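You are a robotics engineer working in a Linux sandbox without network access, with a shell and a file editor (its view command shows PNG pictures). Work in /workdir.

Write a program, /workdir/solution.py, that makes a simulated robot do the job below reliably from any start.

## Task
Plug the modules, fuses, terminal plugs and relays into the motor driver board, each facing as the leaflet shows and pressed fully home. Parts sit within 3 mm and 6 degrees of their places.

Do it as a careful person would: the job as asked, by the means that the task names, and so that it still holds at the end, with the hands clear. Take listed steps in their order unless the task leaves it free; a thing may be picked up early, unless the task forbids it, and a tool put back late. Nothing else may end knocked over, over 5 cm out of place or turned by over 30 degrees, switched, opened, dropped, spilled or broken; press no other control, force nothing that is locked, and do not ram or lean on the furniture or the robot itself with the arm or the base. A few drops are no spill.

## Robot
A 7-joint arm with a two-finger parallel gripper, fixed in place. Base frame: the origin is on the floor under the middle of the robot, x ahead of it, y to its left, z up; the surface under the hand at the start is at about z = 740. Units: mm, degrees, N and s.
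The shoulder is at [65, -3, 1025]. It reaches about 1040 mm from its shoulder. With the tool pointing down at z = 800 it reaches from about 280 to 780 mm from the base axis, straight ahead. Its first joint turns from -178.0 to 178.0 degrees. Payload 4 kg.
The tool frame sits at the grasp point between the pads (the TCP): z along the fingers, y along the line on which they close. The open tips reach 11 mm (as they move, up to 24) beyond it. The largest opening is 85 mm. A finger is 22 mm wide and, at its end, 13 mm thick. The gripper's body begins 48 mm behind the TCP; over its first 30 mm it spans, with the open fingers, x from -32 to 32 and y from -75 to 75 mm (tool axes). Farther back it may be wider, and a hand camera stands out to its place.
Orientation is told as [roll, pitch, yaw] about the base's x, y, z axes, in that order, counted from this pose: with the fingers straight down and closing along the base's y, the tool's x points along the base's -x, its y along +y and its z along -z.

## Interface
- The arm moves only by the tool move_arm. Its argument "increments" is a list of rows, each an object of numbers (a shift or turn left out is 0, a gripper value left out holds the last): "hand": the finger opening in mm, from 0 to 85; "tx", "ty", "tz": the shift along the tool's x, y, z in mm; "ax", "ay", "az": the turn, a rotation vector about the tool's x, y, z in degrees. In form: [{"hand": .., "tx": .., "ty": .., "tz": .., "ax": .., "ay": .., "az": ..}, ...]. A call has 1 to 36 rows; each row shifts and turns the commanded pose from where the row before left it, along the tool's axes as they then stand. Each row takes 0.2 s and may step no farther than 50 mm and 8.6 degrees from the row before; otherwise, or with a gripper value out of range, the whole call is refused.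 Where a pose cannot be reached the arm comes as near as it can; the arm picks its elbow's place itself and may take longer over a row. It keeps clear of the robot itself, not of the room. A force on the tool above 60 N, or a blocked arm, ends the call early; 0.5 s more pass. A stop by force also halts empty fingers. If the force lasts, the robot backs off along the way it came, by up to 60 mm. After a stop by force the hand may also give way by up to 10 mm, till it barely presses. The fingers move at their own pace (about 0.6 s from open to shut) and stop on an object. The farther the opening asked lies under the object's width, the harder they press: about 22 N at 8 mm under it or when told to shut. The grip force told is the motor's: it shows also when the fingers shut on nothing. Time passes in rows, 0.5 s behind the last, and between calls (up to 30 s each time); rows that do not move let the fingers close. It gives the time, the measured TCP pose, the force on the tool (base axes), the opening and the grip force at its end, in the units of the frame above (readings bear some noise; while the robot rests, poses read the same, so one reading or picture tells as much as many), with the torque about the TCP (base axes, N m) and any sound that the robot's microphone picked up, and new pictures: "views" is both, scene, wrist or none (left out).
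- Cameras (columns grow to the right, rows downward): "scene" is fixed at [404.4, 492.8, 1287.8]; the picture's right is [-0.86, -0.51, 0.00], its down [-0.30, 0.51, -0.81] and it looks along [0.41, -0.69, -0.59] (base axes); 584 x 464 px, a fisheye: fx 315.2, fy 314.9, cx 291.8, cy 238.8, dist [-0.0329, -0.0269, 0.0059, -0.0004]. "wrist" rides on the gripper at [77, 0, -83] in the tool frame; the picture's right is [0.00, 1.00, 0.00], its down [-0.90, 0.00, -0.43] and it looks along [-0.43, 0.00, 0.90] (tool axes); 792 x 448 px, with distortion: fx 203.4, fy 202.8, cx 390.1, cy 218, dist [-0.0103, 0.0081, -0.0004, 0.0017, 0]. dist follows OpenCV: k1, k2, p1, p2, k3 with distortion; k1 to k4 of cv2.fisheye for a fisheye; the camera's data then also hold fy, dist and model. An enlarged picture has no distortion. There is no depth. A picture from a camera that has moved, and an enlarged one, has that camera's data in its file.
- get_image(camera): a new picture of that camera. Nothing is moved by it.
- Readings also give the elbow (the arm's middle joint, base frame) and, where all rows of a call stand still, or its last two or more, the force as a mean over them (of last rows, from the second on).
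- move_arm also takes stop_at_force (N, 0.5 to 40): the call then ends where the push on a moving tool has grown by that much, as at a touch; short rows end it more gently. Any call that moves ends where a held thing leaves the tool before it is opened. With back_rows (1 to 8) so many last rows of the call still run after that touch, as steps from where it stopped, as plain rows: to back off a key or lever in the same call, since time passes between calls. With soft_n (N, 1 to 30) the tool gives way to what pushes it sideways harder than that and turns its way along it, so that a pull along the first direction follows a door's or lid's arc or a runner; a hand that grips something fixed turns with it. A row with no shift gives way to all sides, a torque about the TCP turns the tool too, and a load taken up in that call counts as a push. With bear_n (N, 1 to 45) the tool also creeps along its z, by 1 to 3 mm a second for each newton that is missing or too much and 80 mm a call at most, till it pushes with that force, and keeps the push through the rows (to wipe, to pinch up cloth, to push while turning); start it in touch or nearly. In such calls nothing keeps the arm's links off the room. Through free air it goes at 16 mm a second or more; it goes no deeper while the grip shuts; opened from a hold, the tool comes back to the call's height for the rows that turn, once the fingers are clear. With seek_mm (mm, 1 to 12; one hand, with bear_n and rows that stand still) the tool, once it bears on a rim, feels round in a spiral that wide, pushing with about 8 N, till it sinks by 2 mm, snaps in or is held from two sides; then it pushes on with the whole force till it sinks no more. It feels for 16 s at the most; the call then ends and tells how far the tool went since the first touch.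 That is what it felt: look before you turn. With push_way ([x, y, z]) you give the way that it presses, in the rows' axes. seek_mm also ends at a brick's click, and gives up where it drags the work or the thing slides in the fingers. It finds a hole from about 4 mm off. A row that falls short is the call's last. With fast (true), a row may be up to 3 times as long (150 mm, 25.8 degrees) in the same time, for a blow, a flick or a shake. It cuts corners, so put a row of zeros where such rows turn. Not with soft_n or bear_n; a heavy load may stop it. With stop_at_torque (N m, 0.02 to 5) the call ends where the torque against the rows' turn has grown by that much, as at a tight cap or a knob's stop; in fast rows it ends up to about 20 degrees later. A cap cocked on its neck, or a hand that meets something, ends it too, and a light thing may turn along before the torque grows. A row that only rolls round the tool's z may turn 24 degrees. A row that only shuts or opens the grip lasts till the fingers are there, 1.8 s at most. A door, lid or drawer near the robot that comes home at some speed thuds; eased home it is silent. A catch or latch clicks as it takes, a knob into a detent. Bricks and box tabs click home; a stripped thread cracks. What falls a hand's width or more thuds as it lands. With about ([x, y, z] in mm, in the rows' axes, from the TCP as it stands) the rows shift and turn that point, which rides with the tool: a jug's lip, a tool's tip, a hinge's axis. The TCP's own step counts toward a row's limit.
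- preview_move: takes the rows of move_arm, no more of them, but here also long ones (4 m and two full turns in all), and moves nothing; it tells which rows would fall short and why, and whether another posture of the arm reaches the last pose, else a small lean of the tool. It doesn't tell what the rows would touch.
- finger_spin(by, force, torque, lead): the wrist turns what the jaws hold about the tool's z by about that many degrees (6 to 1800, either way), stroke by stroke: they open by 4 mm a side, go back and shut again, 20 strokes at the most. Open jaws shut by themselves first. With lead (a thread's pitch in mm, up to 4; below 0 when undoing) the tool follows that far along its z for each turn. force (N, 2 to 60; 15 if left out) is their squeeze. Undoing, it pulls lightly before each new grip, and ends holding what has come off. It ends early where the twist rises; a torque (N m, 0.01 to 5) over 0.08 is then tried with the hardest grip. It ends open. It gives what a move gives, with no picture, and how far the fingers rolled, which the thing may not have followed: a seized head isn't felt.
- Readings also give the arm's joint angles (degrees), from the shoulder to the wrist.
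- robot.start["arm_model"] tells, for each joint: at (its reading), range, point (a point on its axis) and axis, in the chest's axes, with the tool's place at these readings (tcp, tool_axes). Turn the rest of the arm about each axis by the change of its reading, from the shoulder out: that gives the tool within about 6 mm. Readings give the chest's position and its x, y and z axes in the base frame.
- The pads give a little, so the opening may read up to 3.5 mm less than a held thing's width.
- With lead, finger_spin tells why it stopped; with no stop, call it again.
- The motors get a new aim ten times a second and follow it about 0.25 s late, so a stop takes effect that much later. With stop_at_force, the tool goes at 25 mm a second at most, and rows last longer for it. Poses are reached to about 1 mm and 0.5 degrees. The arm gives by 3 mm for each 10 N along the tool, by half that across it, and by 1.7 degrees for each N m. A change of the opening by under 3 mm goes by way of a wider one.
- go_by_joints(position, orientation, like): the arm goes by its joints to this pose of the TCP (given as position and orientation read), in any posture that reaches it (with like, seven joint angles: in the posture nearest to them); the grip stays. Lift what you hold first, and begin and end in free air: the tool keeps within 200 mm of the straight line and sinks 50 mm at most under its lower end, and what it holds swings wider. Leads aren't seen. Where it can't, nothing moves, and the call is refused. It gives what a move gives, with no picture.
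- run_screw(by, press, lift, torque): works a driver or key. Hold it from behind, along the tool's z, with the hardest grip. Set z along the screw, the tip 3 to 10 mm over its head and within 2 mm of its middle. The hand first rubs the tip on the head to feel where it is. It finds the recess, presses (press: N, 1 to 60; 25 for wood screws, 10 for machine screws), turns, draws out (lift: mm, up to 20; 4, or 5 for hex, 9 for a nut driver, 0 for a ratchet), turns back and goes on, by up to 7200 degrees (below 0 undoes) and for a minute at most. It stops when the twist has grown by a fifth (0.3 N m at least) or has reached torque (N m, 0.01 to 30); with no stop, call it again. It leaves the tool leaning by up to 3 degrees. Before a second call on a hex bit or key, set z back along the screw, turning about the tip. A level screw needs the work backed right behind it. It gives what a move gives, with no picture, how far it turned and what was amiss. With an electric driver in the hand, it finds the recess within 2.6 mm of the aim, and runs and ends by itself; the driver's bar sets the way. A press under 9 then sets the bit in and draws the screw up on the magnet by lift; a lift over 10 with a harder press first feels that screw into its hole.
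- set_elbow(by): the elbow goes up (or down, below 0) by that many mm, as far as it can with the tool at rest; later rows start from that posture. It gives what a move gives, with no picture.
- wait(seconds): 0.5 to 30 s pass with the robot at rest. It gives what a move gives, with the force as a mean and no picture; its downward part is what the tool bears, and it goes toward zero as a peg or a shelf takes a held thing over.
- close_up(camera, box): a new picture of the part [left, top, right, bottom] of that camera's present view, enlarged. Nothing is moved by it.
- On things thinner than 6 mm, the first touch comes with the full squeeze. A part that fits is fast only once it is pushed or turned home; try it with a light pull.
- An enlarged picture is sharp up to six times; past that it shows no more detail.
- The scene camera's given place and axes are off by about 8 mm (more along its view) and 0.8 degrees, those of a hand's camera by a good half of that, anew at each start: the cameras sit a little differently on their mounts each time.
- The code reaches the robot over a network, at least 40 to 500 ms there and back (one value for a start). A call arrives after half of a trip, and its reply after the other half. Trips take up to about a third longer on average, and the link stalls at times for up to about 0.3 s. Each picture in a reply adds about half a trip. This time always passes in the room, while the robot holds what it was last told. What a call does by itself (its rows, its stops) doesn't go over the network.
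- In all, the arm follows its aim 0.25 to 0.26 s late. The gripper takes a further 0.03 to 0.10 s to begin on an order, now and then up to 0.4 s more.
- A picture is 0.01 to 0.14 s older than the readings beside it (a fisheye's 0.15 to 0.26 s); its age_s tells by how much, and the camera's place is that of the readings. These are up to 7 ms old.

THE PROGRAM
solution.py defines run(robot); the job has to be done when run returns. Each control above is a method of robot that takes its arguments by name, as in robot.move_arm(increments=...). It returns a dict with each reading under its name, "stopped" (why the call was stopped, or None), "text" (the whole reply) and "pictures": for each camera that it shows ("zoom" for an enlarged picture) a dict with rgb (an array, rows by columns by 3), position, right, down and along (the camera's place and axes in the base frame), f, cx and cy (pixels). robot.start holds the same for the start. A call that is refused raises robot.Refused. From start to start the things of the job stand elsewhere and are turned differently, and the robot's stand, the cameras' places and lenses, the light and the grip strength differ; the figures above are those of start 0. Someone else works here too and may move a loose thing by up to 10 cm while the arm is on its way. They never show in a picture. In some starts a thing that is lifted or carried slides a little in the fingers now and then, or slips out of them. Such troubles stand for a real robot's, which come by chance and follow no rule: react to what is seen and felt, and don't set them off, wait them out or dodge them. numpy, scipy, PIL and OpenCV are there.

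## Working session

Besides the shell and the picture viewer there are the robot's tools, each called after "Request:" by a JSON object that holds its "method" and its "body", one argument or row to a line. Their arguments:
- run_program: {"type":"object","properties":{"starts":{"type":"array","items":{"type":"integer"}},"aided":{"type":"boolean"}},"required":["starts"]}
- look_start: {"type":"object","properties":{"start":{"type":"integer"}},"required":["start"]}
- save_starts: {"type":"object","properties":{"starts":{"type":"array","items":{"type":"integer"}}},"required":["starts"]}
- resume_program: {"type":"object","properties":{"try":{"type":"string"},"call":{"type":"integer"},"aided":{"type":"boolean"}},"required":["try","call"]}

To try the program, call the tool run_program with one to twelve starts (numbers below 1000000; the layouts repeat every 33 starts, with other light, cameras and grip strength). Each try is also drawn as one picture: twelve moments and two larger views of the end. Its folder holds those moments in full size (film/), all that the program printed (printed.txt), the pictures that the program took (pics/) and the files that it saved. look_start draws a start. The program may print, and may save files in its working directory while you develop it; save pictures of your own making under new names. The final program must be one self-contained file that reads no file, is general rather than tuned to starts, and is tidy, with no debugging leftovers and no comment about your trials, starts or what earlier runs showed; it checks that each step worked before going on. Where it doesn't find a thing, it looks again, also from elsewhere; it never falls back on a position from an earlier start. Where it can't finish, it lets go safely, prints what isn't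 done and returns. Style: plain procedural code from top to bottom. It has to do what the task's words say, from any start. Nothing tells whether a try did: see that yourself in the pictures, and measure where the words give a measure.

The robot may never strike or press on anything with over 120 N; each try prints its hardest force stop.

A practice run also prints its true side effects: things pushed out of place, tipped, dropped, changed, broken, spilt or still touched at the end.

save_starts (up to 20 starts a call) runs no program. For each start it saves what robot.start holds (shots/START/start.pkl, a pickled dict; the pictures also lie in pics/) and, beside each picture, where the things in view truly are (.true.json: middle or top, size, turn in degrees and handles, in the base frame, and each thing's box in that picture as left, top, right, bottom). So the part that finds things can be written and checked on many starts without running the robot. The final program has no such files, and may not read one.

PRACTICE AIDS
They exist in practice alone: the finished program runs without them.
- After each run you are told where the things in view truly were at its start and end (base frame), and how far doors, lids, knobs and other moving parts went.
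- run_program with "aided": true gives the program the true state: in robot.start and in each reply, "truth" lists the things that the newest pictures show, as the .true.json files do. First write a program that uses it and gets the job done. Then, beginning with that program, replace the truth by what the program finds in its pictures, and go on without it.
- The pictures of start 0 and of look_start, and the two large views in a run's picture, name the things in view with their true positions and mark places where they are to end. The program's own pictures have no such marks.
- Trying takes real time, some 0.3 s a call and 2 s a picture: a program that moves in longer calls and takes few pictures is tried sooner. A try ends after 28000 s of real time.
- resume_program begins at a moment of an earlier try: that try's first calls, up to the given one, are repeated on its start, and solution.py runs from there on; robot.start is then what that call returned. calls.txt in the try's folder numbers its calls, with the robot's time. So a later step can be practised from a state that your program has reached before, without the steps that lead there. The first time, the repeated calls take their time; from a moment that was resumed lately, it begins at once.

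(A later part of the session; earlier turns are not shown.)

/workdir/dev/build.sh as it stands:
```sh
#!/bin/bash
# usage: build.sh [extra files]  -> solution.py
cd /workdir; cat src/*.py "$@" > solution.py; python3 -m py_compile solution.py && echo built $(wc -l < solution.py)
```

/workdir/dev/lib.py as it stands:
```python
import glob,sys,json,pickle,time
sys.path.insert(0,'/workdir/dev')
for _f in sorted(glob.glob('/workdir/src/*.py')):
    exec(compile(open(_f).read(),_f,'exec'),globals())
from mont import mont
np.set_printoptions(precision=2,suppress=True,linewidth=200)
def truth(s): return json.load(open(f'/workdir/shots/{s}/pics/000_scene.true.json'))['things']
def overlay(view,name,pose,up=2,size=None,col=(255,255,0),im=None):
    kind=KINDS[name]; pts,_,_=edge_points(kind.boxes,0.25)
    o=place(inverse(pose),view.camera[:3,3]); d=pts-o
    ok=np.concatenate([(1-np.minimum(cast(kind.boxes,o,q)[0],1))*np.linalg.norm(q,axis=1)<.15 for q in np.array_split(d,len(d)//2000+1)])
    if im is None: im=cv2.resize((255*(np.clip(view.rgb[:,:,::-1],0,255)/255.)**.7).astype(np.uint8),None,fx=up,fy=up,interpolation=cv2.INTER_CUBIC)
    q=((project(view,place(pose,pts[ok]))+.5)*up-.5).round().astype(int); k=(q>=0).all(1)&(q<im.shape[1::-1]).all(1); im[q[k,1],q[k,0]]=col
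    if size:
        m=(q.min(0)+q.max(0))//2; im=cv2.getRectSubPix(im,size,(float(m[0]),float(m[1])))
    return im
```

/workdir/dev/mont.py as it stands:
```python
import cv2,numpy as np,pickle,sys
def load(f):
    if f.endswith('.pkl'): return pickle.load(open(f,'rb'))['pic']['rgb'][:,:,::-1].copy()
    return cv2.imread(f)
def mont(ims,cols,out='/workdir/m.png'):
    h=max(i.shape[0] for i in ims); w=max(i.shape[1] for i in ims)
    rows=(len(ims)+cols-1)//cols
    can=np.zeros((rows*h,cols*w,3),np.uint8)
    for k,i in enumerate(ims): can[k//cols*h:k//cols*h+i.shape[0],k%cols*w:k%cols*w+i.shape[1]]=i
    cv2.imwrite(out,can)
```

View /workdir/runs/010_start3/film.png

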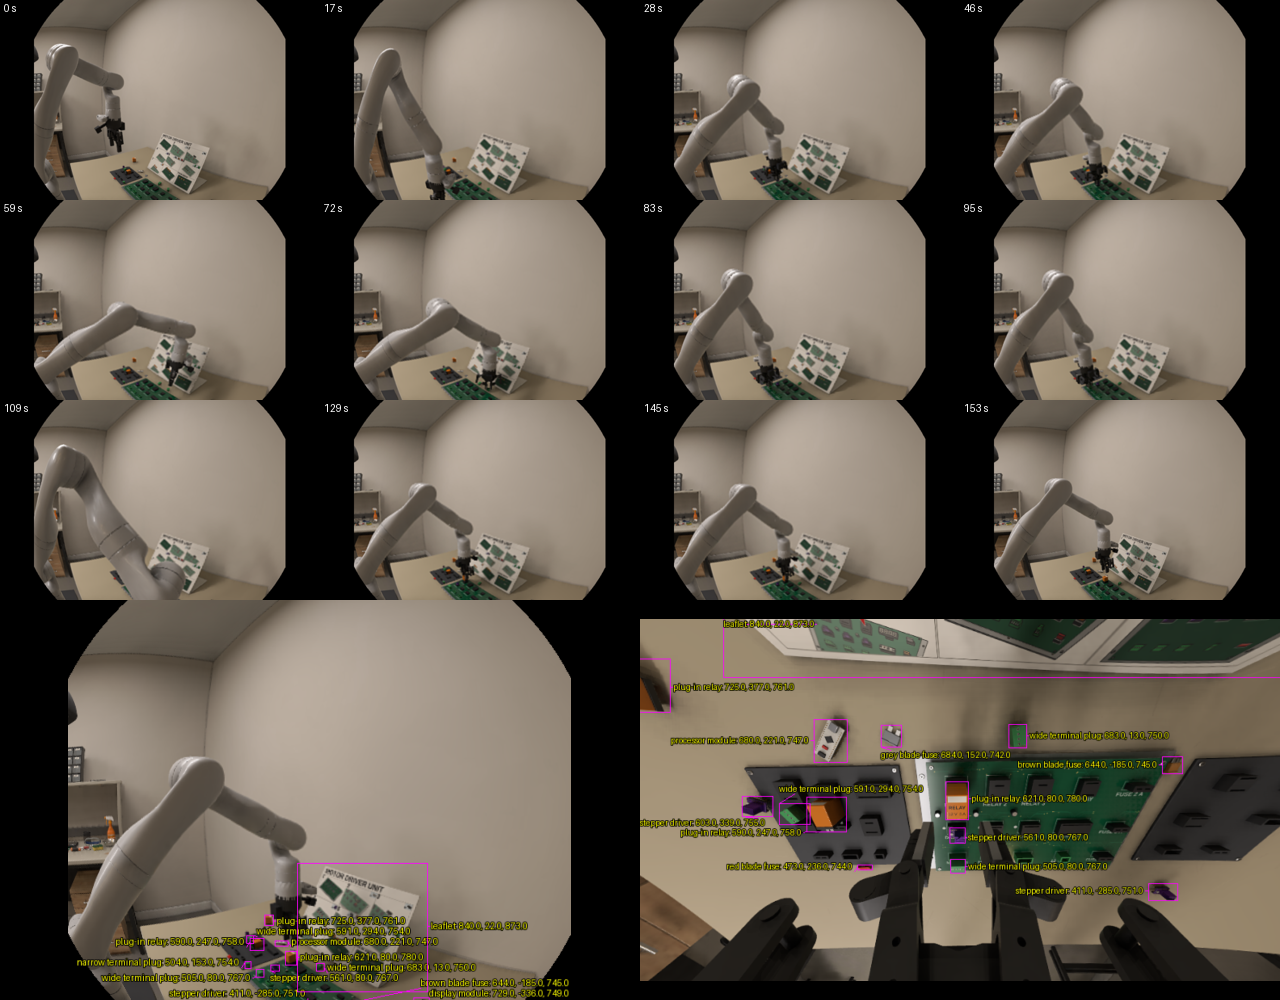

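```bash
cd /workdir
python3 -c "
import sys; sys.path.insert(0,'dev')
from mont import *
mont([load(f'runs/005_start{s}/s{i}.pkl') for s,i in ((4,1),(4,4),(7,1),(7,4),(9,0),(9,3),(12,2),(12,5))],2)
import json,numpy as np
for s in range(20):
    T=json.load(open(f'shots/{s}/pics/000_scene.true.json'))['things']; L=T[-1]
    a=np.radians(L['yaw']); R=np.array([[np.cos(a),-np.sin(a)],[np.sin(a),np.cos(a)]])
    out=[]
    for t in T[:-1]:
        p=R.T@(np.array(t['centre'][:2])-L['centre'][:2])+[0,96.5]
        if abs(p[0])<270 and p[1]>-45: out.append((t['name'][:12],p.round().tolist(),t['tilt']))
    print(s,L['centre'],L['yaw'],out)
"
```

```text
0 [468.0, 241.0, 742.0] 35.0 [('plug-in rela', [-97.0, 62.0], 0), ('stepper driv', [-101.0, -1.0], 0), ('wide termina', [79.0, 92.0], 90), ('processor mo', [221.0, -40.0], 0), ('red blade fu', [241.0, 83.0], 87)]
1 [640.0, 410.0, 746.0] 106.0 [('plug-in rela', [-39.0, -24.0], 0), ('plug-in rela', [146.0, 76.0], 0), ('stepper driv', [-228.0, 319.0], 0), ('stepper driv', [-63.0, 297.0], 0), ('wide termina', [56.0, 282.0], 0), ('processor mo', [-29.0, 363.0], 0), ('narrow termi', [-158.0, 2.0], 0), ('red blade fu', [159.0, 270.0], 87)]
2 [744.0, 301.0, 742.0] -60.0 [('plug-in rela', [84.0, -6.0], 0), ('stepper driv', [-229.0, -21.0], 0), ('wide termina', [-195.0, 32.0], 0), ('narrow termi', [-38.0, 76.0], 0)]
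3 [840.0, 22.0, 873.0] -93.0 []
4 [845.0, 208.0, 873.0] -97.0 [('stepper driv', [-263.0, 11.0], 0), ('stepper driv', [172.0, -30.0], 104)]
5 [421.0, 90.0, 742.0] 120.0 [('plug-in rela', [-17.0, 157.0], 0), ('stepper driv', [-224.0, 97.0], 80), ('wide termina', [91.0, 78.0], 0), ('wide termina', [-115.0, 143.0], 0), ('narrow termi', [151.0, -22.0], 0), ('red blade fu', [190.0, 53.0], 87)]
6 [596.0, 466.0, 746.0] 33.0 [('plug-in rela', [-81.0, 167.0], 0), ('stepper driv', [-90.0, 100.0], 0), ('stepper driv', [-199.0, 181.0], 0), ('narrow termi', [-30.0, 65.0], 90), ('red blade fu', [-211.0, 68.0], 87)]
7 [365.0, -16.0, 742.0] -178.0 [('plug-in rela', [-59.0, 312.0], 0), ('stepper driv', [-80.0, 214.0], 104), ('wide termina', [-219.0, 284.0], 90), ('display modu', [-223.0, 470.0], 0), ('brown blade ', [-122.0, 444.0], 87)]
8 [591.0, 264.0, 746.0] -36.0 [('plug-in rela', [106.0, 239.0], 0), ('stepper driv', [55.0, 283.0], 0), ('wide termina', [181.0, 116.0], 0), ('processor mo', [-152.0, 116.0], 0), ('narrow termi', [-101.0, 76.0], 0), ('red blade fu', [73.0, 151.0], 87)]
9 [862.0, 160.0, 873.0] -80.0 [('stepper driv', [-249.0, -32.0], 0)]
10 [485.0, -135.0, 746.0] -100.0 [('plug-in rela', [-201.0, 277.0], 0), ('stepper driv', [-141.0, 376.0], 0), ('wide termina', [77.0, 228.0], 0), ('wide termina', [88.0, 182.0], 0), ('display modu', [-104.0, 275.0], 180)]
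11 [659.0, 172.0, 751.0] 165.0 [('plug-in rela', [155.0, 52.0], 0), ('plug-in rela', [180.0, 145.0], 0), ('plug-in rela', [186.0, 378.0], 0), ('stepper driv', [-168.0, 492.0], 104), ('wide termina', [-86.0, 163.0], 0), ('wide termina', [-142.0, 366.0], 0), ('display modu', [124.0, 339.0], 0), ('processor mo', [186.0, 237.0], 0), ('brown blade ', [71.0, 604.0], 87)]
12 [535.0, 245.0, 744.0] 167.0 [('plug-in rela', [60.0, 99.0], 94), ('plug-in rela', [44.0, 359.0], 0), ('plug-in rela', [-204.0, 335.0], 0), ('stepper driv', [-184.0, 11.0], 0), ('stepper driv', [-252.0, -23.0], 0), ('stepper driv', [-242.0, 423.0], 0), ('wide termina', [74.0, 287.0], 0), ('wide termina', [-60.0, 411.0], 6), ('wide termina', [-190.0, 215.0], 0), ('display modu', [-177.0, 616.0], 180), ('processor mo', [158.0, 33.0], 0), ('narrow termi', [96.0, 163.0], 0), ('brown blade ', [-236.0, 611.0], 87)]
13 [859.0, 49.0, 873.0] -86.0 []
14 [386.0, 133.0, 742.0] 128.0 [('plug-in rela', [43.0, 67.0], 0), ('plug-in rela', [-253.0, 239.0], 0), ('stepper driv', [-237.0, 195.0], 0), ('wide termina', [-124.0, 51.0], 0), ('processor mo', [-52.0, 22.0], 0), ('brown blade ', [-148.0, 98.0], 87)]
15 [861.0, 6.0, 873.0] -93.0 []
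16 [844.0, -41.0, 873.0] -90.0 [('plug-in rela', [-244.0, -19.0], 0), ('grey blade f', [-262.0, 79.0], 87)]
17 [588.0, 407.0, 746.0] -58.0 [('plug-in rela', [236.0, 126.0], 90), ('stepper driv', [124.0, 330.0], 0), ('wide termina', [212.0, 261.0], 0), ('processor mo', [151.0, 204.0], 0), ('narrow termi', [-118.0, 31.0], 0)]
18 [697.0, 349.0, 746.0] -17.0 [('plug-in rela', [-156.0, 94.0], 0), ('plug-in rela', [118.0, 221.0], 0), ('stepper driv', [-22.0, 19.0], 90), ('stepper driv', [-193.0, 158.0], 0), ('narrow termi', [-136.0, 4.0], 0)]
19 [721.0, 236.0, 742.0] 154.0 [('plug-in rela', [14.0, 267.0], 0), ('plug-in rela', [-15.0, 168.0], 91), ('plug-in rela', [-138.0, 336.0], 0), ('stepper driv', [-114.0, 300.0], 99), ('stepper driv', [148.0, 112.0], 0), ('stepper driv', [47.0, 745.0], 0), ('wide termina', [98.0, 464.0], 0), ('wide termina', [-2.0, 691.0], 0), ('display modu', [-261.0, 730.0], 180), ('processor mo', [-91.0, 167.0], 0), ('narrow termi', [76.0, 505.0], 0), ('red blade fu', [-51.0, 100.0], 87), ('brown blade ', [51.0, 564.0], 87)]
```

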